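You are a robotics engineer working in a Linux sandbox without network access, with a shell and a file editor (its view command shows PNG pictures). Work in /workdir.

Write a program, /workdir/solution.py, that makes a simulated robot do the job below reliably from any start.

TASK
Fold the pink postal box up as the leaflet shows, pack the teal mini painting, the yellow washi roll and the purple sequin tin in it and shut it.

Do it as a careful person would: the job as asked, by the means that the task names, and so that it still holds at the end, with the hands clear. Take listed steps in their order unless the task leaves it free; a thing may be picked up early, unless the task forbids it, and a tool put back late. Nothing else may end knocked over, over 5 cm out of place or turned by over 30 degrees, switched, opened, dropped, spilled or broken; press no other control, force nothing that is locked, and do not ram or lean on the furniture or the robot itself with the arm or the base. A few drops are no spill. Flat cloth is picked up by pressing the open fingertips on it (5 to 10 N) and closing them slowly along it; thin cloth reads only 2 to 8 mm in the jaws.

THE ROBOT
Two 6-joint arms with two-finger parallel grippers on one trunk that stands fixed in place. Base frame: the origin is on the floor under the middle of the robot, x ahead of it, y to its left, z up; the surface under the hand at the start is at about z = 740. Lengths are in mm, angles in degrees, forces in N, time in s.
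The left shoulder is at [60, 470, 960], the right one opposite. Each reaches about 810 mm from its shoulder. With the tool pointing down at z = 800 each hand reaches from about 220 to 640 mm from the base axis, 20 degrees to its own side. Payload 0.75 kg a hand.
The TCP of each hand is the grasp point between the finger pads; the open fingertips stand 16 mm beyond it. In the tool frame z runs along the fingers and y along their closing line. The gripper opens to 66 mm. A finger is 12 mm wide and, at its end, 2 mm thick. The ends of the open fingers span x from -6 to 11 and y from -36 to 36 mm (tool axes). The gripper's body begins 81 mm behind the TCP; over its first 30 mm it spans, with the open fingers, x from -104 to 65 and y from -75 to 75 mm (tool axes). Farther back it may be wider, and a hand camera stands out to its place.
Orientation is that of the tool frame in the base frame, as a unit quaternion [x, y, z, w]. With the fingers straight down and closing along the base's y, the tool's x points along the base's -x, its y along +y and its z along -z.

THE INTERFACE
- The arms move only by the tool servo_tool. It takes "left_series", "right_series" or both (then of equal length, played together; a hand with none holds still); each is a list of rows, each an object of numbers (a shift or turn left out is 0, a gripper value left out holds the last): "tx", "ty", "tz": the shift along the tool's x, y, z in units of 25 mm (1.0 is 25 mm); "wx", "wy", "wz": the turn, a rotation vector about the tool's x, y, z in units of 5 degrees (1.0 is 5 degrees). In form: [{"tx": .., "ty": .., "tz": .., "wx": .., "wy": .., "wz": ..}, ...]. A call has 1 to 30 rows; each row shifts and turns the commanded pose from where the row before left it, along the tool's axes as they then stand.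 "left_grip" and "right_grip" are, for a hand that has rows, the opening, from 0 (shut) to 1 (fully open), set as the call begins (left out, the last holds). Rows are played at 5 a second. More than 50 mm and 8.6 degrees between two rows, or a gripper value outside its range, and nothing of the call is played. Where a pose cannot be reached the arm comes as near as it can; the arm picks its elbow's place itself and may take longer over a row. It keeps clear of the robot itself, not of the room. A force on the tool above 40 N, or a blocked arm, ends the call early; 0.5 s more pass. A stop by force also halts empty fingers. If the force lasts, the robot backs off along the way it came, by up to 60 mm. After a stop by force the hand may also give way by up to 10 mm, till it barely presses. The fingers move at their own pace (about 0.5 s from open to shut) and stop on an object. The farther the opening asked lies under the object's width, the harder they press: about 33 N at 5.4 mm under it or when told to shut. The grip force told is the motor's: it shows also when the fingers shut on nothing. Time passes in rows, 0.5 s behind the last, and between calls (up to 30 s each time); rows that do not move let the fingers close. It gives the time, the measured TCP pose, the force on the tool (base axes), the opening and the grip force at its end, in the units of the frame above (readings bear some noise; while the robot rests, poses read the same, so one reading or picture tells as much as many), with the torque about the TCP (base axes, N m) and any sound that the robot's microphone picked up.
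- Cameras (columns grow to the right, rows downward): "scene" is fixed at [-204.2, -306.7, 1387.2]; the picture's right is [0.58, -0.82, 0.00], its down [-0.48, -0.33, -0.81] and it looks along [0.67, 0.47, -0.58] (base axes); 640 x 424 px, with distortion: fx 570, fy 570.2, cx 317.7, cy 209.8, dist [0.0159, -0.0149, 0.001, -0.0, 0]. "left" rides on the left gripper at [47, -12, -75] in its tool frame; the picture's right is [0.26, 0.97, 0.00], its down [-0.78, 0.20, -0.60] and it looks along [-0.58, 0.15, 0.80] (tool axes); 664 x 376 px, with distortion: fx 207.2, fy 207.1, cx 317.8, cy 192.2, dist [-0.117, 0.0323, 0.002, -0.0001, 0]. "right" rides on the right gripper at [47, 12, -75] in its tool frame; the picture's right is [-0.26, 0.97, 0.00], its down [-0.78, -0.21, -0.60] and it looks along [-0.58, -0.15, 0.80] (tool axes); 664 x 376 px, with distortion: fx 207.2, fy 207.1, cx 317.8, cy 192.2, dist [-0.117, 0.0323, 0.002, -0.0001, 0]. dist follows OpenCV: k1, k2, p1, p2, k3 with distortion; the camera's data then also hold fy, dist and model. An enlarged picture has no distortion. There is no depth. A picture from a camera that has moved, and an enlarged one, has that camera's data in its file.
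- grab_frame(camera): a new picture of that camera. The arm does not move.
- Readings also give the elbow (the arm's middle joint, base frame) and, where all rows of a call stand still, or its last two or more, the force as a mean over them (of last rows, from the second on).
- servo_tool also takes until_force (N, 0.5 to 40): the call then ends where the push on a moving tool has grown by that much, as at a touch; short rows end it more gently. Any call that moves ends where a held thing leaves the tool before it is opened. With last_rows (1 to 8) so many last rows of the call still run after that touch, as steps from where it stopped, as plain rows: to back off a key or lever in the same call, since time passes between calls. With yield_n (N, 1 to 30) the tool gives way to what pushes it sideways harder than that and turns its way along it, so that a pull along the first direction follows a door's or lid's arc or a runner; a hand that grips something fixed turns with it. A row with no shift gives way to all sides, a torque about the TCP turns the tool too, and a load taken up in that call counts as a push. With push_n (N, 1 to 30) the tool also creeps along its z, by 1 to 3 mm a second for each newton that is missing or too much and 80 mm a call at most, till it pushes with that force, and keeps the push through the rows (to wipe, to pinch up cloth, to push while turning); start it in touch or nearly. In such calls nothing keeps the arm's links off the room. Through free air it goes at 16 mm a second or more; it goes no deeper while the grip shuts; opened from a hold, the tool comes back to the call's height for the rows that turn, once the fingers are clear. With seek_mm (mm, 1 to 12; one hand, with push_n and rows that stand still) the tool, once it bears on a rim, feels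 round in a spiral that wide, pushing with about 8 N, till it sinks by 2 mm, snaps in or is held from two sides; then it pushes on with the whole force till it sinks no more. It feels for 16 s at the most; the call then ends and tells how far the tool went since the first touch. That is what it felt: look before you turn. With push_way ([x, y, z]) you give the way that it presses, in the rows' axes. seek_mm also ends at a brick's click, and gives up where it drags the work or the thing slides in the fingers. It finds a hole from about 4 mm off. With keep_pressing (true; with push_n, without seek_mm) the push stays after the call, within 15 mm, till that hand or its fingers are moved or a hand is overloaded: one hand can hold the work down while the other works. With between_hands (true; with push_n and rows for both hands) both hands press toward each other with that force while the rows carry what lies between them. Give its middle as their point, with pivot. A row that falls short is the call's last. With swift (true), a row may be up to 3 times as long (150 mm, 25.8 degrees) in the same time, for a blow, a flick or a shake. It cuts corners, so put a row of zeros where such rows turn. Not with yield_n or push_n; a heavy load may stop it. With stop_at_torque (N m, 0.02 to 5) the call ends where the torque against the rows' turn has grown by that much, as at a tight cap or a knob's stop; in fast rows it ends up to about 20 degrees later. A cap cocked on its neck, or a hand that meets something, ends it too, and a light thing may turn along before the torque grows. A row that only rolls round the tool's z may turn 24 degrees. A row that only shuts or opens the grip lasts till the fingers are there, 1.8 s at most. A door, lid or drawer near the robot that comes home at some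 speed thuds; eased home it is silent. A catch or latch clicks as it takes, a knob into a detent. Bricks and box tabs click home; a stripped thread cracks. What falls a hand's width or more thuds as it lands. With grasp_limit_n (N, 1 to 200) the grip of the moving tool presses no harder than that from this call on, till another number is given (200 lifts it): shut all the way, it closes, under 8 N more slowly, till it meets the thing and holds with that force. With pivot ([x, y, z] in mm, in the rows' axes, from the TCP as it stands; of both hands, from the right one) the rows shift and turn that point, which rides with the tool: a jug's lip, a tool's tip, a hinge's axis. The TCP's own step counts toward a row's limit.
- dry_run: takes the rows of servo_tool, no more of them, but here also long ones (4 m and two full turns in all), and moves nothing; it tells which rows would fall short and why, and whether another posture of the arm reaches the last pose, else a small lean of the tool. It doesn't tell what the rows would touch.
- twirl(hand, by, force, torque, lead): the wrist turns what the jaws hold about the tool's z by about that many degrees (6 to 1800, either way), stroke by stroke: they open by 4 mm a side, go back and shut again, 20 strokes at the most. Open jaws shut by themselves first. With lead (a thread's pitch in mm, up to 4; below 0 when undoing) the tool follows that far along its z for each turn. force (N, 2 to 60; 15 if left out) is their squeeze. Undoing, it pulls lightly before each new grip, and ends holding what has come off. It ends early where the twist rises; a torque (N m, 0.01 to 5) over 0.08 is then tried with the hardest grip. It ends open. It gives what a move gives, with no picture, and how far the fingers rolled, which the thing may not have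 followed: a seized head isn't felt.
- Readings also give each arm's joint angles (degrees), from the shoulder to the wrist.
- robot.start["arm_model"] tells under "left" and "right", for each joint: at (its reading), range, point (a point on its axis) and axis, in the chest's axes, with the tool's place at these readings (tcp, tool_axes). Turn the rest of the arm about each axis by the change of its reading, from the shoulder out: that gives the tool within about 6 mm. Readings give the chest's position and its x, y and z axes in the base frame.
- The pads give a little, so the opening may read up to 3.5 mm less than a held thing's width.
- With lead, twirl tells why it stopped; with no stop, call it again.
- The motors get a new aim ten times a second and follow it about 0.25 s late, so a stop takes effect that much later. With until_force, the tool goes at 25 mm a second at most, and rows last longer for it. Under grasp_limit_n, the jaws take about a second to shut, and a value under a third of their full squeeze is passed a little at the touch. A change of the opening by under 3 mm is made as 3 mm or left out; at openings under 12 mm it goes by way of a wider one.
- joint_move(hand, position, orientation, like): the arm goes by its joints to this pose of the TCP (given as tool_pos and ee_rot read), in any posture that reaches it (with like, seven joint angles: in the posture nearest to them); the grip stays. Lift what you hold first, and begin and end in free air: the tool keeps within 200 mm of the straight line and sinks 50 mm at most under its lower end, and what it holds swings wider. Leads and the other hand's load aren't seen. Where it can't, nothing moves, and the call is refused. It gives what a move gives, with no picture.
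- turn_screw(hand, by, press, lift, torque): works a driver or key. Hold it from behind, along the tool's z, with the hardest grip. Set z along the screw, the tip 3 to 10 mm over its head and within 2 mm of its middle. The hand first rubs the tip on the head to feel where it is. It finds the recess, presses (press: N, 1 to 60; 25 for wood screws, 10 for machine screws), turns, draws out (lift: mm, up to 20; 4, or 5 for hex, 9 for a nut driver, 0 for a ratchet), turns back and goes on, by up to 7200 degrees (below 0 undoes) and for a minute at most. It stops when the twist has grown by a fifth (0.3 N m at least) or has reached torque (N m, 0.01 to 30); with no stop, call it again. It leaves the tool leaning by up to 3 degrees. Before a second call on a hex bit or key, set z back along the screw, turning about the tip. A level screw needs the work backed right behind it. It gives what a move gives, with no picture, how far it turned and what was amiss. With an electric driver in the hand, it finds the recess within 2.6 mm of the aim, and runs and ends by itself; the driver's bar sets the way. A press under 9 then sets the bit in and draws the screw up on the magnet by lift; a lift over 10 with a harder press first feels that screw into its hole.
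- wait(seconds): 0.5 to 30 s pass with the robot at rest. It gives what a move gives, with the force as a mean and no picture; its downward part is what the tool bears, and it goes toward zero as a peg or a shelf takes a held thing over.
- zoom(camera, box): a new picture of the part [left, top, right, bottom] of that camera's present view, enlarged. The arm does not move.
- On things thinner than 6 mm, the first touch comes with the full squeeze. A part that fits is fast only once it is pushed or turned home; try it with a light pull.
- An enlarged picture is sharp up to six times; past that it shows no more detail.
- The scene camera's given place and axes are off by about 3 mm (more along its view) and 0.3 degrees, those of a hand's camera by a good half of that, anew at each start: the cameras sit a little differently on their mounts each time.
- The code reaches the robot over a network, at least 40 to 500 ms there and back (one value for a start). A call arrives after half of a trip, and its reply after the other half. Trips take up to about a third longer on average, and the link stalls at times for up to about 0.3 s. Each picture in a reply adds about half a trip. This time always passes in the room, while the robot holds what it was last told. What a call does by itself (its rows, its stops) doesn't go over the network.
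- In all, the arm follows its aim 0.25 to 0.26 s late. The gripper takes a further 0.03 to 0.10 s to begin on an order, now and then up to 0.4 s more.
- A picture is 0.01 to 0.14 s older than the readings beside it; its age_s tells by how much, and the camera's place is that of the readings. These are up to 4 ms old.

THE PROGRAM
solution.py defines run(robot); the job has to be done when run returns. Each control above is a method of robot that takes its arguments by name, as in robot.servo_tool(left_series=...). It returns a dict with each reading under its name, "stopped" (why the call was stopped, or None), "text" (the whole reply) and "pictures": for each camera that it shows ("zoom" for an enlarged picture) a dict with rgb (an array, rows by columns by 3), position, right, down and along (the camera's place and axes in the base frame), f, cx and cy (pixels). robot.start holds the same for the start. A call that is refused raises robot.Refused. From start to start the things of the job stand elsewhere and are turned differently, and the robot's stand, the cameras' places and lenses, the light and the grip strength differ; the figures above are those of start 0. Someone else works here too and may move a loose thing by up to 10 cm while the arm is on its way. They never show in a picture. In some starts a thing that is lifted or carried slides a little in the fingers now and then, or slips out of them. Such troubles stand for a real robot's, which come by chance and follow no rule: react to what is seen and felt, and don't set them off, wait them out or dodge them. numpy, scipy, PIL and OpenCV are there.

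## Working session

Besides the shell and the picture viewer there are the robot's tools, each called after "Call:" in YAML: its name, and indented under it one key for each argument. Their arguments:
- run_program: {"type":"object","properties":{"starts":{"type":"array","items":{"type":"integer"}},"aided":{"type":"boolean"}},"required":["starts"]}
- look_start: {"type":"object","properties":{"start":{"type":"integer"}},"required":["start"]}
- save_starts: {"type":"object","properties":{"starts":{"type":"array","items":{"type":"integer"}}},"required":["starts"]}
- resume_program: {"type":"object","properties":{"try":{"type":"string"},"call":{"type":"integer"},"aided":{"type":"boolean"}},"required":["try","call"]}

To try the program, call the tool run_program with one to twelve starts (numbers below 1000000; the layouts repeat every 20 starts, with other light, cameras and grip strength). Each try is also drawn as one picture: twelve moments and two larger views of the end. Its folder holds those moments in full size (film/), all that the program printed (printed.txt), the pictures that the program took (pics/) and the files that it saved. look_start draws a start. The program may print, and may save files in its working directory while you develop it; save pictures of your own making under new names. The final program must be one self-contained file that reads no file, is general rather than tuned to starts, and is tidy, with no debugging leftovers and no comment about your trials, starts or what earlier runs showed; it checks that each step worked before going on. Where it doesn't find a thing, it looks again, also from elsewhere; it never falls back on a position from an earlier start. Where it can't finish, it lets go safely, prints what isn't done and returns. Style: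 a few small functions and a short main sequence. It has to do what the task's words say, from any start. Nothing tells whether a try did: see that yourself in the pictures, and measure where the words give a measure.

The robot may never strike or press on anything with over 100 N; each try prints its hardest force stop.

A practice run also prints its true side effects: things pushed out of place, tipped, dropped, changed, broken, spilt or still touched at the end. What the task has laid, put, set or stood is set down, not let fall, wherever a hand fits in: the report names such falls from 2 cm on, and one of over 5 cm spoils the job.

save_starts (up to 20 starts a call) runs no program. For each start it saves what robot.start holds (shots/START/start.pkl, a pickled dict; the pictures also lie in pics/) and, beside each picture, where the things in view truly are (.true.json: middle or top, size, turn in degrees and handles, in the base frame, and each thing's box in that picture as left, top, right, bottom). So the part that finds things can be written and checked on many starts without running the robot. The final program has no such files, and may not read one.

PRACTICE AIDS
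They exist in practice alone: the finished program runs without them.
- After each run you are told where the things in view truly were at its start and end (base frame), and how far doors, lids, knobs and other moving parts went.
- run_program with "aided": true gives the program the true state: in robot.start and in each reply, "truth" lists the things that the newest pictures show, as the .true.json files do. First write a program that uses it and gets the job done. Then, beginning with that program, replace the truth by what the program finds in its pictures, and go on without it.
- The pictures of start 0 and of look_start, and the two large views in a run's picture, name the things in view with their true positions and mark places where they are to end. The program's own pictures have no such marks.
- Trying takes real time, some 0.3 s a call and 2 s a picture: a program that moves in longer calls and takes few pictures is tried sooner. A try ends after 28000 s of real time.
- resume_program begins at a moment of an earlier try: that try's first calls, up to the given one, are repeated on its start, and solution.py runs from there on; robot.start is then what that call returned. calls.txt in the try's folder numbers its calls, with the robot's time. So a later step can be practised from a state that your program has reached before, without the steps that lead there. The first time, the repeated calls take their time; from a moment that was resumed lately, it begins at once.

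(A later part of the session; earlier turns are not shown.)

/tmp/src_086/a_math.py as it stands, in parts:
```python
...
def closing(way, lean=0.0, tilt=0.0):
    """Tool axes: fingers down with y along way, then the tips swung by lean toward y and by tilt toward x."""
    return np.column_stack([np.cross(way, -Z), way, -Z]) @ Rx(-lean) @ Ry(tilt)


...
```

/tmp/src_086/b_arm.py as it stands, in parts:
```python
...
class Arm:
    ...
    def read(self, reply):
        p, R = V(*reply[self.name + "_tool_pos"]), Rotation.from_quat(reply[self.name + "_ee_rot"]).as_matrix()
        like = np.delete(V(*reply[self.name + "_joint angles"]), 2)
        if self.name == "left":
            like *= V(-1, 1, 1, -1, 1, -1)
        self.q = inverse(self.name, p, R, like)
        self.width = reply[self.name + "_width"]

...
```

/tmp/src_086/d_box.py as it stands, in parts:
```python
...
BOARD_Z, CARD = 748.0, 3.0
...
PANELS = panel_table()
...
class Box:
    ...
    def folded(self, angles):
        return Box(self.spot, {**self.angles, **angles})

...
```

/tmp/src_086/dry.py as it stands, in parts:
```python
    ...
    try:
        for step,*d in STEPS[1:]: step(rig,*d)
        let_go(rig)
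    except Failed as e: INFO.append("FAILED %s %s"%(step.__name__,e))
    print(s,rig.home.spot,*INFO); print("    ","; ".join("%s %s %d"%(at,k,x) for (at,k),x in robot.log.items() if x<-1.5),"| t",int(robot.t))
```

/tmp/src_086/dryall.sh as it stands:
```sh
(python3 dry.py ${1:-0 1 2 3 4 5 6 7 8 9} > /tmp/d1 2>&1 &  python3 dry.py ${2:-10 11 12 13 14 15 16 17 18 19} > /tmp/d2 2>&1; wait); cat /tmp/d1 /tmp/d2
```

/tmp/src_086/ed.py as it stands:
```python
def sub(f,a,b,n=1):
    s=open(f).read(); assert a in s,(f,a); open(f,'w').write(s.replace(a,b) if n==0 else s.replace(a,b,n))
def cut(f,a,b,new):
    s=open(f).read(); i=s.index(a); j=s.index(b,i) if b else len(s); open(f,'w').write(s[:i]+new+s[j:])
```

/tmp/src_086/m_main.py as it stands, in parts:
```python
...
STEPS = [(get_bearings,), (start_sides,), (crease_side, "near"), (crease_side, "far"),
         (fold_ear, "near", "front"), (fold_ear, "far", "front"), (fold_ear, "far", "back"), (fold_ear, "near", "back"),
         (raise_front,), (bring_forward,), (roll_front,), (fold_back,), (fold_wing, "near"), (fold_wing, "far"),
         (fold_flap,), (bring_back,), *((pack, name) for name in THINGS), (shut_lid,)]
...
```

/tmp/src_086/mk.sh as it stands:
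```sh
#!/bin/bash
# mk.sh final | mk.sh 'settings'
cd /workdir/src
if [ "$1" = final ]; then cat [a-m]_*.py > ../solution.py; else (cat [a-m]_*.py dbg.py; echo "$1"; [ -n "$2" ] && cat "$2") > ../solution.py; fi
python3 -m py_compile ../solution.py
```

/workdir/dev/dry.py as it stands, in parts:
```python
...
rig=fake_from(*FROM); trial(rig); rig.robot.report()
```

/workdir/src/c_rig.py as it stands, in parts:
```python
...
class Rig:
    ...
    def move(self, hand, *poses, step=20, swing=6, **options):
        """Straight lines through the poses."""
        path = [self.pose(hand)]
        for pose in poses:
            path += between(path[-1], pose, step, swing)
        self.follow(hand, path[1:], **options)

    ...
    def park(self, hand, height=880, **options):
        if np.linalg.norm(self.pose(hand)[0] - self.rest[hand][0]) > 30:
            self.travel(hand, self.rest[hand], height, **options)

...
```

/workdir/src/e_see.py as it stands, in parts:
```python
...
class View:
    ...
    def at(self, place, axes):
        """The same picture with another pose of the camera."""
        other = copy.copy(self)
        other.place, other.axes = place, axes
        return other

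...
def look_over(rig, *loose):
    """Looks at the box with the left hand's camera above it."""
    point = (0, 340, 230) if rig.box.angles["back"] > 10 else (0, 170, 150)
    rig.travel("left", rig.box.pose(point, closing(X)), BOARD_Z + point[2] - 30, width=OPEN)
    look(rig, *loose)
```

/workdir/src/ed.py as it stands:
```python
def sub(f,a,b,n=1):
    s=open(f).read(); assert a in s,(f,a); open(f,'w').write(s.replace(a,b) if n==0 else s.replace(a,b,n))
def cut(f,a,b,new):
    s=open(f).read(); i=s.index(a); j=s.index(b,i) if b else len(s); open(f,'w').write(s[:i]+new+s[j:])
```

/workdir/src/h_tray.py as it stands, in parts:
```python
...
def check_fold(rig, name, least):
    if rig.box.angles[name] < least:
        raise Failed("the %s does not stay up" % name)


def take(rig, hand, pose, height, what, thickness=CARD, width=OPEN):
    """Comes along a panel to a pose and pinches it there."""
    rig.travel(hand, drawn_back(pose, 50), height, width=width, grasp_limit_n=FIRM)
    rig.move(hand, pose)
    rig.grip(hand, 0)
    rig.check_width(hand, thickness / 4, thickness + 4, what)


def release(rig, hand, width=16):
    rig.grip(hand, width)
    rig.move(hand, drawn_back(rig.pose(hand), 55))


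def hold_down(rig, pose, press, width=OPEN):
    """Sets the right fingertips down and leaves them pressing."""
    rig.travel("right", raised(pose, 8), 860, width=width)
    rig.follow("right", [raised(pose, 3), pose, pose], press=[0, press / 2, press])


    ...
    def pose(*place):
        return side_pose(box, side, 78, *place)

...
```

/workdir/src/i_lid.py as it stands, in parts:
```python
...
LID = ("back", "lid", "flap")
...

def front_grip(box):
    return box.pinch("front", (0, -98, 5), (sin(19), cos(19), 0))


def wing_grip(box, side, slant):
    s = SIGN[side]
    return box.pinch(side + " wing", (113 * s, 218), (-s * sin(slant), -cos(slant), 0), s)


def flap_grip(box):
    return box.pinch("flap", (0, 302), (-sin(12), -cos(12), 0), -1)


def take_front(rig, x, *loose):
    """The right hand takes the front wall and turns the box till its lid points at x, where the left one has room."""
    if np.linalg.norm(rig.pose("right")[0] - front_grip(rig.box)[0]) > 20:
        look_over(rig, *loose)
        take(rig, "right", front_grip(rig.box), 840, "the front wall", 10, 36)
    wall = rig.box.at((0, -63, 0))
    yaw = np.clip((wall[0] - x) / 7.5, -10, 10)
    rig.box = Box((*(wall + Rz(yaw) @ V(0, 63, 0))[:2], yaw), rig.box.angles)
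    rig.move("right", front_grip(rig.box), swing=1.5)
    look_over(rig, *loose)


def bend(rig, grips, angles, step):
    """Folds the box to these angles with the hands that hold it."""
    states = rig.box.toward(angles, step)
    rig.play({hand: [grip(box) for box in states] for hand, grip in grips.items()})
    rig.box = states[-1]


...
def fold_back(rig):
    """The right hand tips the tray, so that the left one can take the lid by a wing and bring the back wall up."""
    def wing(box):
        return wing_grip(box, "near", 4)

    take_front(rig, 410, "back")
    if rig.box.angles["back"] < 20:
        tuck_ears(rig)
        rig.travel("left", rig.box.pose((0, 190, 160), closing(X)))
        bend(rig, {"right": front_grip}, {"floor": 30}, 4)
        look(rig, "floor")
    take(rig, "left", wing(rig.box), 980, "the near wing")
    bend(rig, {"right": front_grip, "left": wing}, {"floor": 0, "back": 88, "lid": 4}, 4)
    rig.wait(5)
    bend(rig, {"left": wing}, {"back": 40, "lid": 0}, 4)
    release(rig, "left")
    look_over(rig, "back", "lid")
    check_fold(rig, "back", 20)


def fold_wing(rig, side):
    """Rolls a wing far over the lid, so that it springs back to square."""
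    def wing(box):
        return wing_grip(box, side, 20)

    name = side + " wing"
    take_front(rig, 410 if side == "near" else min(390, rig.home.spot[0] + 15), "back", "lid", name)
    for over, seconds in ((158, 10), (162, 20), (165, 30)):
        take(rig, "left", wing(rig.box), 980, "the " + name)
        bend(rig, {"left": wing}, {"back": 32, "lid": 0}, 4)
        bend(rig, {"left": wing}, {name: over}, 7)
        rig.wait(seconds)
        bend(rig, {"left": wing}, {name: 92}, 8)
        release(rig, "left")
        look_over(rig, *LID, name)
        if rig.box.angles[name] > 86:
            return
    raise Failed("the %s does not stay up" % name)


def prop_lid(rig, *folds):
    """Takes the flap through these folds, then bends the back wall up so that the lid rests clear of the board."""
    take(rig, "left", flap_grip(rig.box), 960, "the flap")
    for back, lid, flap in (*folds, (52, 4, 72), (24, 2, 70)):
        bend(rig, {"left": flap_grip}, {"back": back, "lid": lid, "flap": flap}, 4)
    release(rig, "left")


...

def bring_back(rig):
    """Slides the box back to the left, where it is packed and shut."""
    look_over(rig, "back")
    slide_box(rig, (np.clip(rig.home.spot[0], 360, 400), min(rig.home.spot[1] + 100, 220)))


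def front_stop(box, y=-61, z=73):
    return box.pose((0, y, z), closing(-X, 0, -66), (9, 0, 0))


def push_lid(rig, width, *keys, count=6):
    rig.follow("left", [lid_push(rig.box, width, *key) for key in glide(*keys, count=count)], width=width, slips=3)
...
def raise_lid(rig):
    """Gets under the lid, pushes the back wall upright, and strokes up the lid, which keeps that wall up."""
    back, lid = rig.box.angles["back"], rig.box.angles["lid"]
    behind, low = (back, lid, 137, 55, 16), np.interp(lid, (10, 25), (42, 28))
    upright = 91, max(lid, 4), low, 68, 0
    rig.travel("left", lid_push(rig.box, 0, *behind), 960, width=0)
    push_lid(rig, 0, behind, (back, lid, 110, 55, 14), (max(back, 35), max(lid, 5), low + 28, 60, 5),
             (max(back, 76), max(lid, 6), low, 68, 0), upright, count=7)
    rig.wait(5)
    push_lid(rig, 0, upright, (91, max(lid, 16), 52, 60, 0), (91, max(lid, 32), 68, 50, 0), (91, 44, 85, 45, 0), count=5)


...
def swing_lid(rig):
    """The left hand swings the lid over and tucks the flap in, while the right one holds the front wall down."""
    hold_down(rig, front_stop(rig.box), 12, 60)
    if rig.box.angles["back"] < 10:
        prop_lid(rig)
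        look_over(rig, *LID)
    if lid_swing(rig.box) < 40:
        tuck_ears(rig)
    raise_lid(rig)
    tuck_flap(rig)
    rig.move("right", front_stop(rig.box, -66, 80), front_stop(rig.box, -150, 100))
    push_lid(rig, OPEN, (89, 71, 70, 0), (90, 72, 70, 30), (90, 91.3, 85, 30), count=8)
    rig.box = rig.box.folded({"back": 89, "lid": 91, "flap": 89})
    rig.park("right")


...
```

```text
truly, at the start (base frame, mm): pink postal box middle [420.0, 93.0, 749.0], turned 0.0 degrees; teal mini painting middle [433.0, -330.0, 754.0], turned 26.0 degrees; pink postal box inside top [420.0, 95.0, 751.0], turned 0.0 degrees; yellow washi roll middle [451.0, -193.0, 756.0], turned -12.0 degrees; purple sequin tin middle [344.0, -188.0, 756.0], turned -44.0 degrees; pink postal box left side middle [313.0, 93.0, 749.0], turned to -0.0 degrees (shut 90.0, open 0.0); pink postal box left front ear middle [314.0, 1.0, 749.0], turned to -0.0 degrees (shut 90.0, open 0.0); parcel project board middle [405.0, 100.0, 744.0], turned -90.0 degrees; pink postal box front wall middle [420.0, -9.0, 749.0], turned to -0.0 degrees (shut 90.0, open 0.0); pink postal box wall top middle [420.0, -47.0, 749.0], turned to 0.0 degrees (shut 90.0, open 0.0); pink postal box left back ear middle [314.0, 186.0, 749.0], turned to 0.0 degrees (shut 90.0, open 0.0); pink postal box back wall middle [420.0, 195.0, 749.0], turned to -0.0 degrees (shut 90.0, open 0.0); pink postal box inner wall middle [420.0, -85.0, 749.0], turned to 0.0 degrees (shut 90.0, open 0.0); pink postal box right side middle [527.0, 93.0, 749.0], turned to -0.0 degrees (shut 90.0, open 0.0); pink postal box right front ear middle [526.0, 1.0, 749.0], turned to -0.0 degrees (shut 90.0, open 0.0); pink postal box right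 back ear middle [526.0, 186.0, 749.0], turned to 0.0 degrees (shut 90.0, open 0.0)
truly, at the end (base frame, mm): pink postal box middle [395.0, 191.0, 749.0], turned 0.0 degrees; teal mini painting middle [375.0, 171.0, 759.0], turned 91.0 degrees; pink postal box back wall middle [394.0, 259.0, 785.0], turned to 88.3 degrees (shut 90.0, open 0.0); pink postal box lid middle [394.0, 198.0, 819.0], turned to 92.6 degrees (shut 90.0, open 0.0); folded teal t-shirt middle [571.0, -709.0, 770.0], turned -89.0 degrees; pink postal box left lid wing middle [328.0, 195.0, 794.0], turned to 91.5 degrees (shut 90.0, open 0.0); folded teal t-shirt middle [576.0, -704.0, 750.0], turned -91.0 degrees; pink postal box left side middle [323.0, 191.0, 785.0], turned to 90.1 degrees (shut 90.0, open 0.0)
truly, parts that move: pink postal box left side turns from 90 (shut) to 0 (open) degrees: -0 at the start, -0 to 149.3 on the way, 90.1 at the end; pink postal box left front ear turns from 90 (shut) to 0 (open) degrees: -0 at the start, -31.2 to 156.2 on the way, 89.6 at the end; pink postal box front wall turns from 90 (shut) to 0 (open) degrees: -0 at the start, -3.2 to 90.4 on the way, 89.7 at the end; pink postal box wall top turns from 90 (shut) to 0 (open) degrees: 0 at the start, -0.1 to 97.2 on the way, 82 at the end; pink postal box left back ear turns from 90 (shut) to 0 (open) degrees: 0 at the start, -31.5 to 158.7 on the way, 90.1 at the end; pink postal box back wall turns from 90 (shut) to 0 (open) degrees: -0 at the start, -3.4 to 90.4 on the way, 88.3 at the end; pink postal box inner wall turns from 90 (shut) to 0 (open) degrees: 0 at the start, 0 to 110.5 on the way, 97.4 at the end; pink postal box right side turns from 90 (shut) to 0 (open) degrees: -0 at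 the start, -0 to 146.7 on the way, 89.6 at the end
DONE
steps 0:0 1:44 2:92 3:107 4:119 5:134 6:150 7:165 8:181 9:208 10:221 11:262 12:293 13:312 14:332 15:354 16:365 17:400 18:433 19:466 END call 497 real 1389 s

start 1016: the program ran to its end; ended at 1445 s after 545 calls; force stops 3, the hardest at 47 N; side effects: order box roll is still touched; order box flap is still touched; picture: runs/093_start1016/film.png
truly, at the start (base frame, mm): pink postal box middle [406.0, 261.0, 749.0], turned 0.0 degrees; teal mini painting middle [527.0, -29.0, 756.0], turned -43.0 degrees; pink postal box inside top [406.0, 263.0, 751.0], turned 0.0 degrees; yellow washi roll middle [310.0, 74.0, 756.0], turned -155.0 degrees; purple sequin tin middle [384.0, -133.0, 756.0], turned 171.0 degrees; pink postal box left side middle [299.0, 262.0, 749.0], turned to -0.0 degrees (shut 90.0, open 0.0); parcel project board middle [391.0, 268.0, 744.0], turned -90.0 degrees; pink postal box left front ear middle [299.0, 169.0, 749.0], turned to -0.0 degrees (shut 90.0, open 0.0); pink postal box front wall middle [405.0, 159.0, 749.0], turned to -0.0 degrees (shut 90.0, open 0.0); pink postal box left back ear middle [300.0, 354.0, 749.0], turned to 0.0 degrees (shut 90.0, open 0.0); pink postal box back wall middle [406.0, 363.0, 749.0], turned to -0.0 degrees (shut 90.0, open 0.0); pink postal box wall top middle [405.0, 121.0, 749.0], turned to 0.0 degrees (shut 90.0, open 0.0); pink postal box right side middle [512.0, 260.0, 749.0], turned to -0.0 degrees (shut 90.0, open 0.0); pink postal box inner wall middle [405.0, 83.0, 749.0], turned to 0.0 degrees (shut 90.0, open 0.0); pink postal box right front ear middle [512.0, 168.0, 749.0], turned to -0.0 degrees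 (shut 90.0, open 0.0); pink postal box right back ear middle [513.0, 353.0, 749.0], turned to 0.0 degrees (shut 90.0, open 0.0)
truly, at the end (base frame, mm): pink postal box middle [402.0, 227.0, 749.0], turned -1.0 degrees; teal mini painting middle [380.0, 203.0, 759.0], turned 89.0 degrees; pink postal box inside top [402.0, 229.0, 751.0], turned -1.0 degrees; yellow washi roll middle [391.0, 256.0, 759.0], turned 99.0 degrees; purple sequin tin middle [437.0, 228.0, 759.0], turned -176.0 degrees; pink postal box wall top middle [400.0, 164.0, 820.0], turned to 82.8 degrees (shut 90.0, open 0.0); pink postal box lid flap middle [409.0, 507.0, 772.0], turned to 48.1 degrees (shut 90.0, open 0.0); pink postal box front wall middle [400.0, 161.0, 785.0], turned to 90.4 degrees (shut 90.0, open 0.0); pink postal box inner wall middle [400.0, 168.0, 786.0], turned to 96.6 degrees (shut 90.0, open 0.0); pink postal box lid middle [407.0, 425.0, 750.0], turned to -2.0 degrees (shut 90.0, open 0.0); pink postal box left side middle [331.0, 229.0, 785.0], turned to 90.3 degrees (shut 90.0, open 0.0); pink postal box right side middle [474.0, 225.0, 785.0], turned to 89.0 degrees (shut 90.0, open 0.0); pink postal box left lid wing middle [341.0, 430.0, 775.0], turned to 92.0 degrees (shut 90.0, open 0.0); pink postal box right lid wing middle [473.0, 427.0, 775.0], turned to 91.7 degrees (shut 90.0, open 0.0); parcel project board middle [391.0, 268.0, 744.0], turned -90.0 degrees; pink postal box left back ear middle [362.0, 289.0, 784.0], turned to 94.9 degrees (shut 90.0, open 0.0)
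truly, parts that move: pink postal box left side turns from 90 (shut) to 0 (open) degrees: -0 at the start, -0 to 148.3 on the way, 90.3 at the end; pink postal box left front ear turns from 90 (shut) to 0 (open) degrees: -0 at the start, -27.8 to 157.6 on the way, 89.9 at the end; pink postal box front wall turns from 90 (shut) to 0 (open) degrees: -0 at the start, -2.4 to 90.4 on the way, 90.4 at the end; pink postal box left back ear turns from 90 (shut) to 0 (open) degrees: 0 at the start, -27.8 to 158.4 on the way, 94.9 at the end; pink postal box back wall turns from 90 (shut) to 0 (open) degrees: -0 at the start, -2.7 to 34.8 on the way, 2.5 at the end; pink postal box wall top turns from 90 (shut) to 0 (open) degrees: 0 at the start, -0.1 to 96.8 on the way, 82.8 at the end; pink postal box right side turns from 90 (shut) to 0 (open) degrees: -0 at the start, -0 to 147.6 on the way, 89 at the end; pink postal box inner wall turns from 90 (shut) to 0 (open) degrees: 0 at the start, 0 to 110.4 on the way, 96.6 at the end
FAILED [472] step 19 shut_lid:1380/swing_lid:1369/raise_lid:1345/travel:374 stopped in row 30 (left hand): the force on the tool passed its limit at 47 N (the readings are from after the
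FAILED [507] step 19 shut_lid:1380/swing_lid:1369/raise_lid:1345/travel:374 stopped in row 30 (left hand): the force on the tool passed its limit at 43 N (the readings are from after the
FAILED [542] step 19 shut_lid:1380/swing_lid:1369/raise_lid:1345/travel:374 stopped in row 30 (left hand): the force on the tool passed its limit at 41 N (the readings are from after the
steps 0:0 1:42 2:90 3:105 4:117 5:132 6:148 7:163 8:178 9:205 10:218 11:258 12:289 13:308 14:328 15:350 16:362 17:398 18:417 19:451 END call 545 real 1682 s

start 1017: the program ran to its end; ended at 1338 s after 494 calls; force stops 0; side effects: none; picture: runs/093_start1017/film.png
truly, at the start (base frame, mm): pink postal box middle [350.0, 184.0, 749.0], turned 0.0 degrees; teal mini painting middle [435.0, -219.0, 756.0], turned -100.0 degrees; pink postal box inside top [350.0, 185.0, 751.0], turned 0.0 degrees; yellow washi roll middle [511.0, -120.0, 753.0], turned -16.0 degrees; purple sequin tin middle [309.0, -106.0, 756.0], turned -25.0 degrees; parcel project board middle [335.0, 190.0, 744.0], turned -90.0 degrees; pink postal box left side middle [243.0, 185.0, 749.0], turned to -0.0 degrees (shut 90.0, open 0.0); pink postal box front wall middle [349.0, 82.0, 749.0], turned to -0.0 degrees (shut 90.0, open 0.0); pink postal box left front ear middle [243.0, 92.0, 749.0], turned to -0.0 degrees (shut 90.0, open 0.0); pink postal box wall top middle [349.0, 43.0, 749.0], turned to 0.0 degrees (shut 90.0, open 0.0); pink postal box inner wall middle [348.0, 6.0, 749.0], turned to 0.0 degrees (shut 90.0, open 0.0); pink postal box back wall middle [351.0, 285.0, 749.0], turned to -0.0 degrees (shut 90.0, open 0.0); pink postal box left back ear middle [244.0, 277.0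, 749.0], turned to 0.0 degrees (shut 90.0, open 0.0); pink postal box right side middle [457.0, 183.0, 749.0], turned to -0.0 degrees (shut 90.0, open 0.0); pink postal box right front ear middle [456.0, 90.0, 749.0], turned to -0.0 degrees (shut 90.0, open 0.0); pink postal box right back ear middle [457.0, 276.0, 749.0], turned to 0.0 degrees (shut 90.0, open 0.0)
truly, at the end (base frame, mm): pink postal box middle [364.0, 222.0, 749.0], turned 0.0 degrees; teal mini painting middle [344.0, 201.0, 759.0], turned -88.0 degrees; folded teal t-shirt middle [521.0, -659.0, 770.0], turned -89.0 degrees; folded teal t-shirt middle [526.0, -654.0, 750.0], turned -91.0 degrees; pink postal box back wall middle [364.0, 290.0, 785.0], turned to 88.1 degrees (shut 90.0, open 0.0); pink postal box lid middle [364.0, 229.0, 821.0], turned to 90.2 degrees (shut 90.0, open 0.0); pink postal box left lid wing middle [298.0, 225.0, 797.0], turned to 91.0 degrees (shut 90.0, open 0.0); pink postal box left side middle [293.0, 222.0, 785.0], turned to 90.5 degrees (shut 90.0, open 0.0); pink postal box right lid wing middle [431.0, 226.0, 797.0], turned to 91.4 degrees (shut 90.0, open 0.0); pink postal box wall top middle [365.0, 159.0, 820.0], turned to 81.8 degrees (shut 90.0, open 0.0); pink postal box right side middle [436.0, 222.0, 785.0], turned to 89.4 degrees (shut 90.0, open 0.0)
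truly, parts that move: pink postal box left side turns from 90 (shut) to 0 (open) degrees: -0 at the start, -0 to 148.4 on the way, 90.5 at the end; pink postal box front wall turns from 90 (shut) to 0 (open) degrees: -0 at the start, -1.6 to 90.4 on the way, 89.7 at the end; pink postal box left front ear turns from 90 (shut) to 0 (open) degrees: -0 at the start, -27.8 to 157.4 on the way, 89.6 at the end; pink postal box wall top turns from 90 (shut) to 0 (open) degrees: 0 at the start, -0.1 to 97 on the way, 81.8 at the end; pink postal box inner wall turns from 90 (shut) to 0 (open) degrees: 0 at the start, 0 to 110.1 on the way, 97.6 at the end; pink postal box back wall turns from 90 (shut) to 0 (open) degrees: -0 at the start, -2.2 to 90.5 on the way, 88.1 at the end; pink postal box left back ear turns from 90 (shut) to 0 (open) degrees: 0 at the start, -27.8 to 158.5 on the way, 90.2 at the end; pink postal box right side turns from 90 (shut) to 0 (open) degrees: -0 at the start, -0 to 147.9 on the way, 89.4 at the end
DONE
steps 0:0 1:43 2:91 3:106 4:118 5:133 6:149 7:164 8:180 9:207 10:220 11:262 12:293 13:312 14:332 15:354 16:365 17:400 18:433 19:466 END call 494 real 1534 s

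start 1018: the program ran to its end; ended at 1653 s after 548 calls; force stops 0; side effects: none; picture: runs/093_start1018/film.png
truly, at the start (base frame, mm): pink postal box middle [453.0, 237.0, 749.0], turned 1.0 degrees; teal mini painting middle [413.0, -121.0, 756.0], turned 126.0 degrees; pink postal box inside top [453.0, 239.0, 751.0], turned 1.0 degrees; yellow washi roll middle [563.0, -103.0, 756.0], turned 164.0 degrees; purple sequin tin middle [362.0, -36.0, 756.0], turned -64.0 degrees; pink postal box left front ear middle [347.0, 143.0, 749.0], turned to -0.0 degrees (shut 90.0, open 0.0); pink postal box left side middle [346.0, 236.0, 749.0], turned to -0.0 degrees (shut 90.0, open 0.0); pink postal box front wall middle [454.0, 135.0, 749.0], turned to -0.0 degrees (shut 90.0, open 0.0); pink postal box wall top middle [454.0, 97.0, 749.0], turned to 0.0 degrees (shut 90.0, open 0.0); parcel project board middle [438.0, 244.0, 744.0], turned -89.0 degrees; pink postal box inner wall middle [455.0, 59.0, 749.0], turned to 0.0 degrees (shut 90.0, open 0.0); pink postal box left back ear middle [346.0, 329.0, 749.0], turned to 0.0 degrees (shut 90.0, open 0.0); pink postal box back wall middle [452.0, 339.0, 749.0], turned to -0.0 degrees (shut 90.0, open 0.0); pink postal box right front ear middle [560.0, 146.0, 749.0], turned to -0.0 degrees (shut 90.0, open 0.0); pink postal box right side middle [560.0, 238.0, 749.0], turned to -0.0 degrees (shut 90.0, open 0.0); pink postal box left lid wing middle [359.0, 438.0, 749.0], turned to 0.0 degrees (shut 90.0, open 0.0)
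truly, at the end (base frame, mm): pink postal box middle [403.0, 208.0, 749.0], turned -1.0 degrees; pink postal box inside top [403.0, 210.0, 751.0], turned -1.0 degrees; pink postal box left lid wing middle [337.0, 213.0, 796.0], turned to 91.3 degrees (shut 90.0, open 0.0); pink postal box left side middle [332.0, 210.0, 785.0], turned to 90.3 degrees (shut 90.0, open 0.0); pink postal box left back ear middle [363.0, 272.0, 784.0], turned to 90.3 degrees (shut 90.0, open 0.0); pink postal box lid middle [404.0, 216.0, 821.0], turned to 90.8 degrees (shut 90.0, open 0.0); pink postal box back wall middle [405.0, 276.0, 785.0], turned to 88.2 degrees (shut 90.0, open 0.0); pink postal box wall top middle [402.0, 145.0, 819.0], turned to 94.2 degrees (shut 90.0, open 0.0); pink postal box left front ear middle [360.0, 146.0, 784.0], turned to 89.6 degrees (shut 90.0, open 0.0); pink postal box lid flap middle [402.0, 153.0, 792.0], turned to 89.1 degrees (shut 90.0, open 0.0); pink postal box inner wall middle [402.0, 149.0, 784.0], turned to 85.2 degrees (shut 90.0, open 0.0); pink postal box right back ear middle [446.0, 271.0, 784.0], turned to 90.2 degrees (shut 90.0, open 0.0); pink postal box front wall middle [402.0, 142.0, 785.0], turned to 89.6 degrees (shut 90.0, open 0.0); pink postal box right lid wing middle [470.0, 211.0, 796.0], turned to 91.6 degrees (shut 90.0, open 0.0)
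truly, parts that move: pink postal box left front ear turns from 90 (shut) to 0 (open) degrees: -0 at the start, -24.5 to 157 on the way, 89.6 at the end; pink postal box left side turns from 90 (shut) to 0 (open) degrees: -0 at the start, -0 to 147 on the way, 90.3 at the end; pink postal box front wall turns from 90 (shut) to 0 (open) degrees: -0 at the start, -2.3 to 90.4 on the way, 89.6 at the end; pink postal box wall top turns from 90 (shut) to 0 (open) degrees: 0 at the start, -0.1 to 98 on the way, 94.2 at the end; pink postal box inner wall turns from 90 (shut) to 0 (open) degrees: 0 at the start, 0 to 110 on the way, 85.2 at the end; pink postal box left back ear turns from 90 (shut) to 0 (open) degrees: 0 at the start, -24.8 to 159 on the way, 90.3 at the end; pink postal box back wall turns from 90 (shut) to 0 (open) degrees: -0 at the start, -2.2 to 88.2 on the way, 88.2 at the end; pink postal box right front ear turns from 90 (shut) to 0 (open) degrees: -0 at the start, -23.9 to 158.1 on the way, 89.6 at the end
DONE
steps 0:0 1:44 2:98 3:115 4:130 5:147 6:164 7:182 8:199 9:227 10:240 11:282 12:318 13:340 14:362 15:387 16:399 17:436 18:470 19:508 END call 548 real 1858 s

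start 1019: the program ran to its end; ended at 1335 s after 493 calls; force stops 0; side effects: none; picture: runs/093_start1019/film.png
truly, at the start (base frame, mm): pink postal box middle [370.0, 293.0, 749.0], turned 0.0 degrees; teal mini painting middle [474.0, -48.0, 756.0], turned -106.0 degrees; pink postal box inside top [370.0, 295.0, 751.0], turned 0.0 degrees; yellow washi roll middle [512.0, 37.0, 756.0], turned 109.0 degrees; purple sequin tin middle [481.0, 103.0, 756.0], turned -151.0 degrees; parcel project board middle [355.0, 300.0, 744.0], turned -90.0 degrees; pink postal box back wall middle [370.0, 395.0, 749.0], turned to -0.0 degrees (shut 90.0, open 0.0); pink postal box right side middle [477.0, 293.0, 749.0], turned to -0.0 degrees (shut 90.0, open 0.0); pink postal box right back ear middle [476.0, 386.0, 749.0], turned to 0.0 degrees (shut 90.0, open 0.0); pink postal box front wall middle [370.0, 192.0, 749.0], turned to -0.0 degrees (shut 90.0, open 0.0); pink postal box left side middle [263.0, 293.0, 749.0], turned to -0.0 degrees (shut 90.0, open 0.0); pink postal box right front ear middle [476.0, 201.0, 749.0], turned to -0.0 degrees (shut 90.0, open 0.0); pink postal box left back ear middle [263.0, 386.0, 749.0], turned to 0.0 degrees (shut 90.0, open 0.0); pink postal box wall top middle [370.0, 153.0, 749.0], turned to 0.0 degrees (shut 90.0, open 0.0); pink postal box inner wall middle [370.0, 115.0, 749.0], turned to 0.0 degrees (shut 90.0, open 0.0); pink postal box left front ear middle [263.0, 201.0, 749.0], turned to -0.0 degrees (shut 90.0, open 0.0)
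truly, at the end (base frame, mm): pink postal box middle [369.0, 218.0, 750.0], turned -1.0 degrees; pink postal box left lid wing middle [302.0, 223.0, 793.0], turned to 91.3 degrees (shut 90.0, open 0.0); pink postal box left side middle [298.0, 219.0, 785.0], turned to 91.0 degrees (shut 90.0, open 0.0); pink postal box left back ear middle [328.0, 282.0, 784.0], turned to 90.5 degrees (shut 90.0, open 0.0); pink postal box lid middle [369.0, 225.0, 818.0], turned to 92.8 degrees (shut 90.0, open 0.0); pink postal box back wall middle [369.0, 286.0, 785.0], turned to 88.3 degrees (shut 90.0, open 0.0); pink postal box wall top middle [368.0, 155.0, 819.0], turned to 94.8 degrees (shut 90.0, open 0.0); pink postal box lid flap middle [368.0, 163.0, 787.0], turned to 87.1 degrees (shut 90.0, open 0.0); parcel project board middle [355.0, 300.0, 744.0], turned -90.0 degrees; pink postal box inner wall middle [368.0, 159.0, 784.0], turned to 84.6 degrees (shut 90.0, open 0.0); pink postal box front wall middle [368.0, 151.0, 785.0], turned to 89.6 degrees (shut 90.0, open 0.0); pink postal box right lid wing middle [435.0, 222.0, 793.0], turned to 91.2 degrees (shut 90.0, open 0.0); folded teal t-shirt middle [521.0, -509.0, 770.0], turned -89.0 degrees; pink postal box right side middle [440.0, 218.0, 785.0], turned to 89.8 degrees (shut 90.0, open 0.0); folded teal t-shirt middle [526.0, -503.0, 750.0], turned -91.0 degrees
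truly, parts that move: pink postal box back wall turns from 90 (shut) to 0 (open) degrees: -0 at the start, -1.9 to 90.5 on the way, 88.3 at the end; pink postal box right side turns from 90 (shut) to 0 (open) degrees: -0 at the start, -0 to 148.3 on the way, 89.8 at the end; pink postal box right back ear turns from 90 (shut) to 0 (open) degrees: 0 at the start, -27.8 to 159.7 on the way, 90.2 at the end; pink postal box front wall turns from 90 (shut) to 0 (open) degrees: -0 at the start, -1.2 to 90.4 on the way, 89.6 at the end; pink postal box left side turns from 90 (shut) to 0 (open) degrees: -0 at the start, -0 to 148.3 on the way, 91 at the end; pink postal box right front ear turns from 90 (shut) to 0 (open) degrees: -0 at the start, -27.8 to 157.5 on the way, 89.6 at the end; pink postal box left back ear turns from 90 (shut) to 0 (open) degrees: 0 at the start, -27.8 to 156.1 on the way, 90.5 at the end; pink postal box wall top turns from 90 (shut) to 0 (open) degrees: 0 at the start, -0.1 to 98 on the way, 94.8 at the end
DONE
steps 0:0 1:39 2:88 3:103 4:115 5:130 6:146 7:161 8:177 9:204 10:217 11:260 12:296 13:318 14:340 15:365 16:377 17:412 18:445 19:465 END call 493 real 1563 s

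start 142: the program ran to its end; ended at 1231 s after 515 calls; force stops 0; side effects: none; picture: runs/093_start142/film.png
truly, at the start (base frame, mm): pink postal box middle [464.0, 196.0, 749.0], turned 0.0 degrees; teal mini painting middle [567.0, -118.0, 756.0], turned -128.0 degrees; pink postal box inside top [464.0, 198.0, 751.0], turned 0.0 degrees; yellow washi roll middle [578.0, 19.0, 756.0], turned -15.0 degrees; purple sequin tin middle [459.0, -77.0, 756.0], turned -126.0 degrees; pink postal box inner wall middle [464.0, 18.0, 749.0], turned to 0.0 degrees (shut 90.0, open 0.0); pink postal box wall top middle [464.0, 56.0, 749.0], turned to 0.0 degrees (shut 90.0, open 0.0); pink postal box left side middle [357.0, 196.0, 749.0], turned to -0.0 degrees (shut 90.0, open 0.0); pink postal box left front ear middle [358.0, 103.0, 749.0], turned to -0.0 degrees (shut 90.0, open 0.0); pink postal box front wall middle [464.0, 94.0, 749.0], turned to -0.0 degrees (shut 90.0, open 0.0); pink postal box left back ear middle [357.0, 288.0, 749.0], turned to 0.0 degrees (shut 90.0, open 0.0); parcel project board middle [449.0, 203.0, 744.0], turned -90.0 degrees; pink postal box back wall middle [463.0, 298.0, 749.0], turned to -0.0 degrees (shut 90.0, open 0.0); pink postal box right front ear middle [571.0, 104.0, 749.0], turned to -0.0 degrees (shut 90.0, open 0.0); pink postal box left lid wing middle [371.0, 397.0, 749.0], turned to 0.0 degrees (shut 90.0, open 0.0); pink postal box right side middle [570.0, 196.0, 749.0], turned to -0.0 degrees (shut 90.0, open 0.0)
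truly, at the end (base frame, mm): pink postal box middle [409.0, 213.0, 750.0], turned 0.0 degrees; yellow washi roll middle [400.0, 242.0, 759.0], turned -75.0 degrees; pink postal box back wall middle [409.0, 280.0, 785.0], turned to 88.2 degrees (shut 90.0, open 0.0); pink postal box lid middle [409.0, 220.0, 821.0], turned to 90.8 degrees (shut 90.0, open 0.0); pink postal box left lid wing middle [343.0, 217.0, 796.0], turned to 92.2 degrees (shut 90.0, open 0.0); pink postal box left side middle [338.0, 213.0, 785.0], turned to 90.4 degrees (shut 90.0, open 0.0)
truly, parts that move: pink postal box inner wall turns from 90 (shut) to 0 (open) degrees: 0 at the start, 0 to 110.2 on the way, 84.6 at the end; pink postal box wall top turns from 90 (shut) to 0 (open) degrees: 0 at the start, -0.1 to 97 on the way, 94.8 at the end; pink postal box left side turns from 90 (shut) to 0 (open) degrees: -0 at the start, -0 to 148.4 on the way, 90.4 at the end; pink postal box left front ear turns from 90 (shut) to 0 (open) degrees: -0 at the start, -27.8 to 157 on the way, 89.6 at the end; pink postal box front wall turns from 90 (shut) to 0 (open) degrees: -0 at the start, -1.7 to 90.4 on the way, 89.6 at the end; pink postal box left back ear turns from 90 (shut) to 0 (open) degrees: 0 at the start, -27.8 to 159.1 on the way, 90.6 at the end; pink postal box back wall turns from 90 (shut) to 0 (open) degrees: -0 at the start, -2.7 to 90.2 on the way, 88.2 at the end; pink postal box right front ear turns from 90 (shut) to 0 (open) degrees: -0 at the start, -21.7 to 157.8 on the way, 89.6 at the end
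DONE
steps 0:0 1:44 2:92 3:107 4:119 5:134 6:149 7:164 8:180 9:207 10:226 11:267 12:298 13:317 14:337 15:359 16:370 17:418 18:451 19:487 END call 515 real 1422 s
```

```bash
cd /workdir/src && for s in 11 12 14; do ALL=1 NOITEM=1 ./lg 093_start1016 $s 40; done; ALL=1 NOITEM=1 ./lg 093_start1016 19 22; grep -B8 -A2 FAILED ../runs/093_start1011/log.txt | cut -c1-150; for r in ../runs/093_*; do echo -n "${r##*_} "; awk '/^STEP 19/{f=1} f&&/LOOK/{print; exit}' $r/log.txt | grep -o "B=.*fl=[^ ]*"; done
```

```text
STEP 11 fold_back call 258 clock 725.9
[262]   LOOK [407.8  80.5  -0.1] err [-0.7 -1.2 -0.1] F=84(-6) B=2(+2)
[263] take_front:1239 R w35.6 f-2,-4,4
[264] take_front:1239 R w35.6 f-12,-18,4
[265] take_front:1239 R w8.6 f-4,-6,3 | box=412,83,755,0,4 B=-3
[266] take_front:1243 R w8.2 f-10,-17,3 | I=98
[270]   LOOK [408.7  80.1  -0.3] err [-0.3  0.5 -0. ] B=8(+11)
[271] tuck_ears:1259 L w49.5 f2,-1,6
[272] tuck_ears:1260 L w49.5 f11,-7,-7
[273] fold_back:1271 L w49.5 f1,1,-8
[274] fold_back:1272 R w8.2 f10,11,-7 | box=410,71,786,0,34
[277]   LOOK [409.7  80.7   0.3] err [ 1.6 -1.5  0.5] floor=31(-3) B=3(+6) L=-7(-5)
[278] fold_back:1274 L w65.7 f-0,1,4
[279] fold_back:1274 L w65.7 f-8,2,5 | L=-2
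[280] fold_back:1274 L w1.7 f-8,0,4
[281] fold_back:1275 L w1.7 f-7,12,1 R w8.2 f-11,-21,2 | box=413,80,752,1,2 B=86 L=6
[282] fold_back:1276
[283] fold_back:1277 L w1.7 f2,-2,6 | B=38 L=3
[284] fold_back:1278 L w15.8 f-0,1,-1 | L=-0
[285] fold_back:1278 L w15.8 f-0,-1,-10
[289]   LOOK [409.8  81.3   0.8] err [-0.3  3.3  0.1] B=43(+8) L=-3(-3) efn=84(-5)
STEP 12 fold_wing near call 289 clock 799.8
[290] take_front:1243 R w8.2 f12,20,-2 | box=414,82,754,-1,4
[294]   LOOK [411.4  83.   -0.4] err [-0.6  4.   0.2] F=84(-5) B=42(+7) L=2(+2) wn=1(+1) efn=84(-6)
[295] fold_wing:1291 L w66.0 f1,-0,5
[296] fold_wing:1291 L w66.0 f-8,4,3
[297] fold_wing:1291 L w2.0 f-5,3,-0 | L=6
[298] fold_wing:1292 L w2.0 f5,-4,6 | L=4
[299] fold_wing:1293 L w2.0 f-12,1,3 | fl=-42 wn=155
[300] fold_wing:1294
[301] fold_wing:1295 L w1.7 f12,-4,-4 | fl=-23 wn=92
[302] fold_wing:1296 L w15.8 f12,-3,-4 | box=414,84,755,-1,5 L=-1
[303] fold_wing:1296 L w15.8 f-0,-1,-9
[308]   LOOK [411.4  84.6  -0.4] err [-0.2  4.4  0.1] F=83(-7) B=35(+12) L=-8(-7) fl=-19(+3) wn=92(+0) efn=83(-6)
STEP 14 fold_flap call 328 clock 914.5
[329] take_front:1243 R w8.2 f12,19,-3 | box=411,87,760,3,9
[333]   LOOK [408.9  89.7   2.9] err [0.4 2.7 0. ] floor=0(-9) F=79(-10) B=37(+17) L=-6(-5) fl=-27(-4) efn=82(-7)
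[334] prop_lid:1305 L w66.0 f-9,-4,5
[335] prop_lid:1305 L w66.0 f10,4,-10
[336] prop_lid:1305 L w1.7 f7,4,-3
[337] prop_lid:1307 L w1.7 f-13,4,2 | fl=67
[338] prop_lid:1307 L w1.7 f-13,14,5 | fl=144
[339] prop_lid:1307 L w1.7 f15,-5,-2 | fl=84
[340] prop_lid:1307 L w2.0 f-16,16,2 e3,6,2 | box=413,85,758,3,7 T=80 L=8 fl=76
[341] prop_lid:1307 L w1.7 f15,-7,-2 | L=1 fl=74
[342] prop_lid:1308 L w15.8 f13,-5,-2
[343] prop_lid:1308 L w15.8 f0,-0,-6 | T=83
[344] fold_flap:1314 R w30.4 f12,19,-4 | box=412,87,749,3,0
[345] fold_flap:1314 R w30.4 f12,18,-5 | box=411,84,749,2,0
[346] fold_flap:1315 R w30.4 f-9,6,-6 | B=2 L=-1
[350]   LOOK [408.9  82.    1.9] err [ 0.  -0.6 -0.2] F=80(-10) T=77(-5) B=4(+2) L=-5(-4) fl=71(-4) efn=83(-7)
STEP 19 shut_lid call 451 clock 1200.4
[455]   LOOK [399.3 220.6  -0.6] err [ 0.2 -1.7 -0.5] F=82(-8) T=72(-10) B=2(-0) L=-1(-0) fl=73(-2) efn=83(-6)
[456] swing_lid:1363 R w60.4 f-10,-11,2
[457] swing_lid:1363 R w60.4 f-12,-18,7
[458] swing_lid:1363 R w60.4 f10,12,16
[459] prop_lid:1305 L w65.7 f2,0,5
[460] prop_lid:1305 L w65.7 f2,2,5
[461] prop_lid:1305 L w1.7 f-1,0,4
[462] prop_lid:1307 L w1.7 f-12,7,-1 | B=52 L=5 fl=71
[463] prop_lid:1307 L w1.7 f3,-0,4 | B=25 L=2
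[464] prop_lid:1308 L w15.8 f-3,0,-1 | B=22
[465] prop_lid:1308 L w15.8 f1,1,-8
[469]   LOOK [399.5 225.1  -0.9] err [ 0.5  1.6 -0.7] T=73(-10) B=4(+1) L=-4(-5) fl=69(-0) efn=83(-6) eff=85(-5)
[470] tuck_ears:1259 L w49.5 f3,0,6 | box=402,225,749,0,0 L=-0
[471] tuck_ears:1260 L w49.5 f-2,0,-9 | ebf=93
[472] raise_lid:1345 L w0.0 f8,4,-8 | fl=47 STOP 30 force
FAILED [472] step 19 shut_lid:1380/swing_lid:1369/raise_lid:1345/travel:374 STOP 30 force
[490]   LOOK [399.2 222.3  -0.4] err [ 0.6 -1.5  0.2] T=72(-11) B=2(+1) L=-3(-1) fl=57(+5) efn=84(-6) eff=85(-6)
[491] swing_lid:1363 R w59.4 f-10,-11,4
[492] swing_lid:1363 R w59.4 f-10,-16,7
[493] swing_lid:1363 R w59.4 f8,10,18
[494] prop_lid:1305 L w66.0 f1,1,5
[65] raise_side:961 L w1.9 f-13,5,2 | box=394,227,751,1,1
[66] raise_side:962 L w1.9 f-14,7,2 | box=395,231,750,0,0 Sf=78
[67] raise_side:963 L w29.8 f1,-0,-7 e-0,3,-6 | Sf=64
[68] look_over:718 L w65.9 f13,-4,-2 | 
[71]   LOOK [393.1 242.8   0. ] err [-0.2 -0.4  0. ] Sn=1(+0)
[72] lift_side:915 L w65.9 f0,-2,6 | 
[73] lift_side:916 L w65.9 f-2,1,23 | 
[74] lift_side:918 L w65.9 f-1,2,10 e-10,1,-1 |  stopped in row 7 (left hand): the force on the tool passed its limit a
FAILED [74] step 1 start_sides:1570/start_side:972/lift_side:918 stopped in row 7 (left hand): the force on the tool passed its limit at 42 N (the rea
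[78] let_go:1551 L w65.9 f-0,0,7 e-10,1,-0 | 
[79] let_go:1551 L w65.9 f0,1,-10 | 
start1008 B=5(-1) L=0(+1) fl=73(+1)
start1010 B=16(-0) L=-0(+0) fl=71(+1)
start1011 B=15(-1) L=0(+1) fl=72(+1)
start1012 B=16(-1) L=0(+1) fl=72(+1)
start1013 B=8(+1) L=-2(-1) fl=73(+1)
start1014 B=15(-1) L=1(+1) fl=71(+0)
start1015 B=15(-0) L=-1(+0) fl=71(+1)
start1016 B=2(-0) L=-1(-0) fl=73(-2)
start1017 B=16(-1) L=-0(+0) fl=71(+0)
start1018 B=5(+1) L=-1(-0) fl=74(-0)
start1019 B=14(+0) L=-2(-1) fl=73(+1)
start142 B=15(-1) L=0(+1) fl=72(+0)
```

```bash
cd /workdir/src && python3 - <<'E'
exec(open('ed.py').read())
s=open('i_lid.py').read()
a=s.index('def prop_lid'); b=s.index('def bring_back')
s=s[:a]+'''def bend_by_flap(rig, *folds):
    """Takes the flap and goes through these angles of back wall, lid and flap."""
    take(rig, "left", flap_grip(rig.box), 960, "the flap")
    for angles in folds:
        bend(rig, {"left": flap_grip}, dict(zip(LID, angles)), 4)
    release(rig, "left")


def fold_flap(rig):
    """Bends the flap far over while the right hand keeps the tray flat on the board."""
    take_front(rig, 390, *LID)
    release(rig, "right", 30)
    look_over(rig, *LID)
    hold_down(rig, front_stop(rig.box), 12, 60)
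    bend_by_flap(rig, (15, 10, 60), (3, 6, 137), (15, 10, 75), (22, 2, 70))
    rig.park("right")
    look_over(rig, *LID)
    check_fold(rig, "flap", 35)


'''+s[b:]
fs='''def front_stop(box, y=-61, z=73):
    return box.pose((0, y, z), closing(-X, 0, -66), (9, 0, 0))


'''
assert fs in s
s=s.replace(fs,'').replace('def wing_grip(',fs+'def wing_grip(')
open('i_lid.py','w').write(s)
sub('i_lid.py','''swing=1.5)
    look_over(rig, *loose)
''','''swing=1.5)
''')
sub('i_lid.py','''    take_front(rig, 410, "back")
''','''    take_front(rig, 410, "back")
    look_over(rig, "back")
''')
sub('i_lid.py','''"back", "lid", name)
    for over''','''"back", "lid", name)
    look_over(rig, "back", "lid", name)
    for over''')
sub('i_lid.py','''    if rig.box.angles["back"] < 10:
        prop_lid(rig)
''','''    if lid_height(rig.box) < 26:
        bend_by_flap(rig, (25, 36, 72), (15, 10, 70))
''')
sub('i_lid.py','''def front_grip(box):''','''def lid_height(box):
    """The room for a finger under the open lid's end."""
    return box.at((*PANELS["flap"][1], 0), "lid")[2] - BOARD_Z


def front_grip(box):''')
sub('i_lid.py','''    behind, low = (back, lid, 137, 55, 16), np.interp(lid, (10, 25), (42, 28))
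''','''    gap = min(15, lid_height(rig.box) - 7)
    behind, low = (back, lid, 160 - min(back + lid, 23), 55, gap), np.interp(lid, (10, 25), (42, 28))
''')
sub('i_lid.py','(back, lid, 110, 55, 14)','(back, lid, 110, 55, gap)')
sub('dry.py','''        for step,*d in STEPS[1:]: step(rig,*d)''','''        for step,*d in STEPS[1:]:
            if step is shut_lid: rig.box=rig.box.folded({"back":float(os.environ.get("B",15)),"lid":0})
            step(rig,*d)''')
E
bash dryall.sh "2 9" "17 12" | grep -o "^[0-9]* \|[a-z_]*lid.*\|[a-z_]*flap.*\|FAILED.*"; echo; B=3 bash dryall.sh "2 9" "17 12"| grep -o "^[0-9]* \|[a-z_]*lid.*\|[a-z_]*flap.*\|FAILED.*"; echo;  B=8 bash dryall.sh "2 9" "17 12"| grep -o "^[0-9]* \|[a-z_]*lid.*\|[a-z_]*flap.*\|FAILED.*"
```

```text
2 
 
9 
 
17 
 
12 
 
raise_lid:146 left wall -3 | t 1011

2 
 
9 
 
17 
 
12 
 

2 
 
raise_lid:146 left table -2; push_lid:131 left table -7 | t 1028
9 
 
raise_lid:146 left table -2; push_lid:131 left table -7 | t 1018
17 
 
raise_lid:146 left table -2; push_lid:131 left table -7 | t 1020
12 
 
raise_lid:146 left wall -14; raise_lid:146 left table -2; push_lid:131 left table -7; push_lid:131 left wall -2 | t 1010
```

```bash
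cd /workdir/src && python3 - <<'E'
exec(open('ed.py').read())
sub('i_lid.py','gap = min(15, lid_height(rig.box) - 7)','gap = np.clip(lid_height(rig.box) - 20, 6, 15)')
sub('i_lid.py','lid_height(rig.box) < 26','lid_height(rig.box) < 33')
sub('i_lid.py','160 - min(back + lid, 23)','156 - min(back + lid, 19)')
sub('i_lid.py','rig.home.spot[1] + 100, 220','rig.home.spot[1] + 92, 220')
E
for b in 15 3 10; do B=$b bash dryall.sh "6 15" "17 12" | grep -v "^[0-9]" | sed 's/lift_side[^;]*;//g; s/lift_front[^;|]*//g'; echo; done
cat > /tmp/low.py <<'E'
_fold_flap = fold_flap
def fold_flap(rig):
    if not any(abs(rig.home.spot[0] - x) < 12 and abs(rig.home.spot[1] - y) < 12 for x, y in ((413, 68), (350, 184), (464, 196), (370, 293))): return _fold_flap(rig)
    print("forced low lid")
    take_front(rig, 390, *LID); look_over(rig, *LID)
    rig.move("right", front_grip(rig.box.folded({"floor": 5})))
    bend_by_flap(rig, (15, 10, 60), (3, 6, 137), (15, 10, 75), (22, 2, 70))
    release(rig, "right", 30); rig.park("right"); look_over(rig, *LID)
STEPS[14] = (fold_flap,)
E
./mk.sh 'TRIES=3' /tmp/low.py
```

```text
          | t 1029
        ; | t 1015
     ; | t 1022
        ; ; carry:86 right leaflet -6 | t 1010

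          | t 1048
        ; | t 1033
     ; | t 1040
        ; ; carry:86 right leaflet -6 | t 1029

          | t 1028
        ; | t 1013
     ; | t 1020
        ; ; carry:86 right leaflet -6 | t 1009
```

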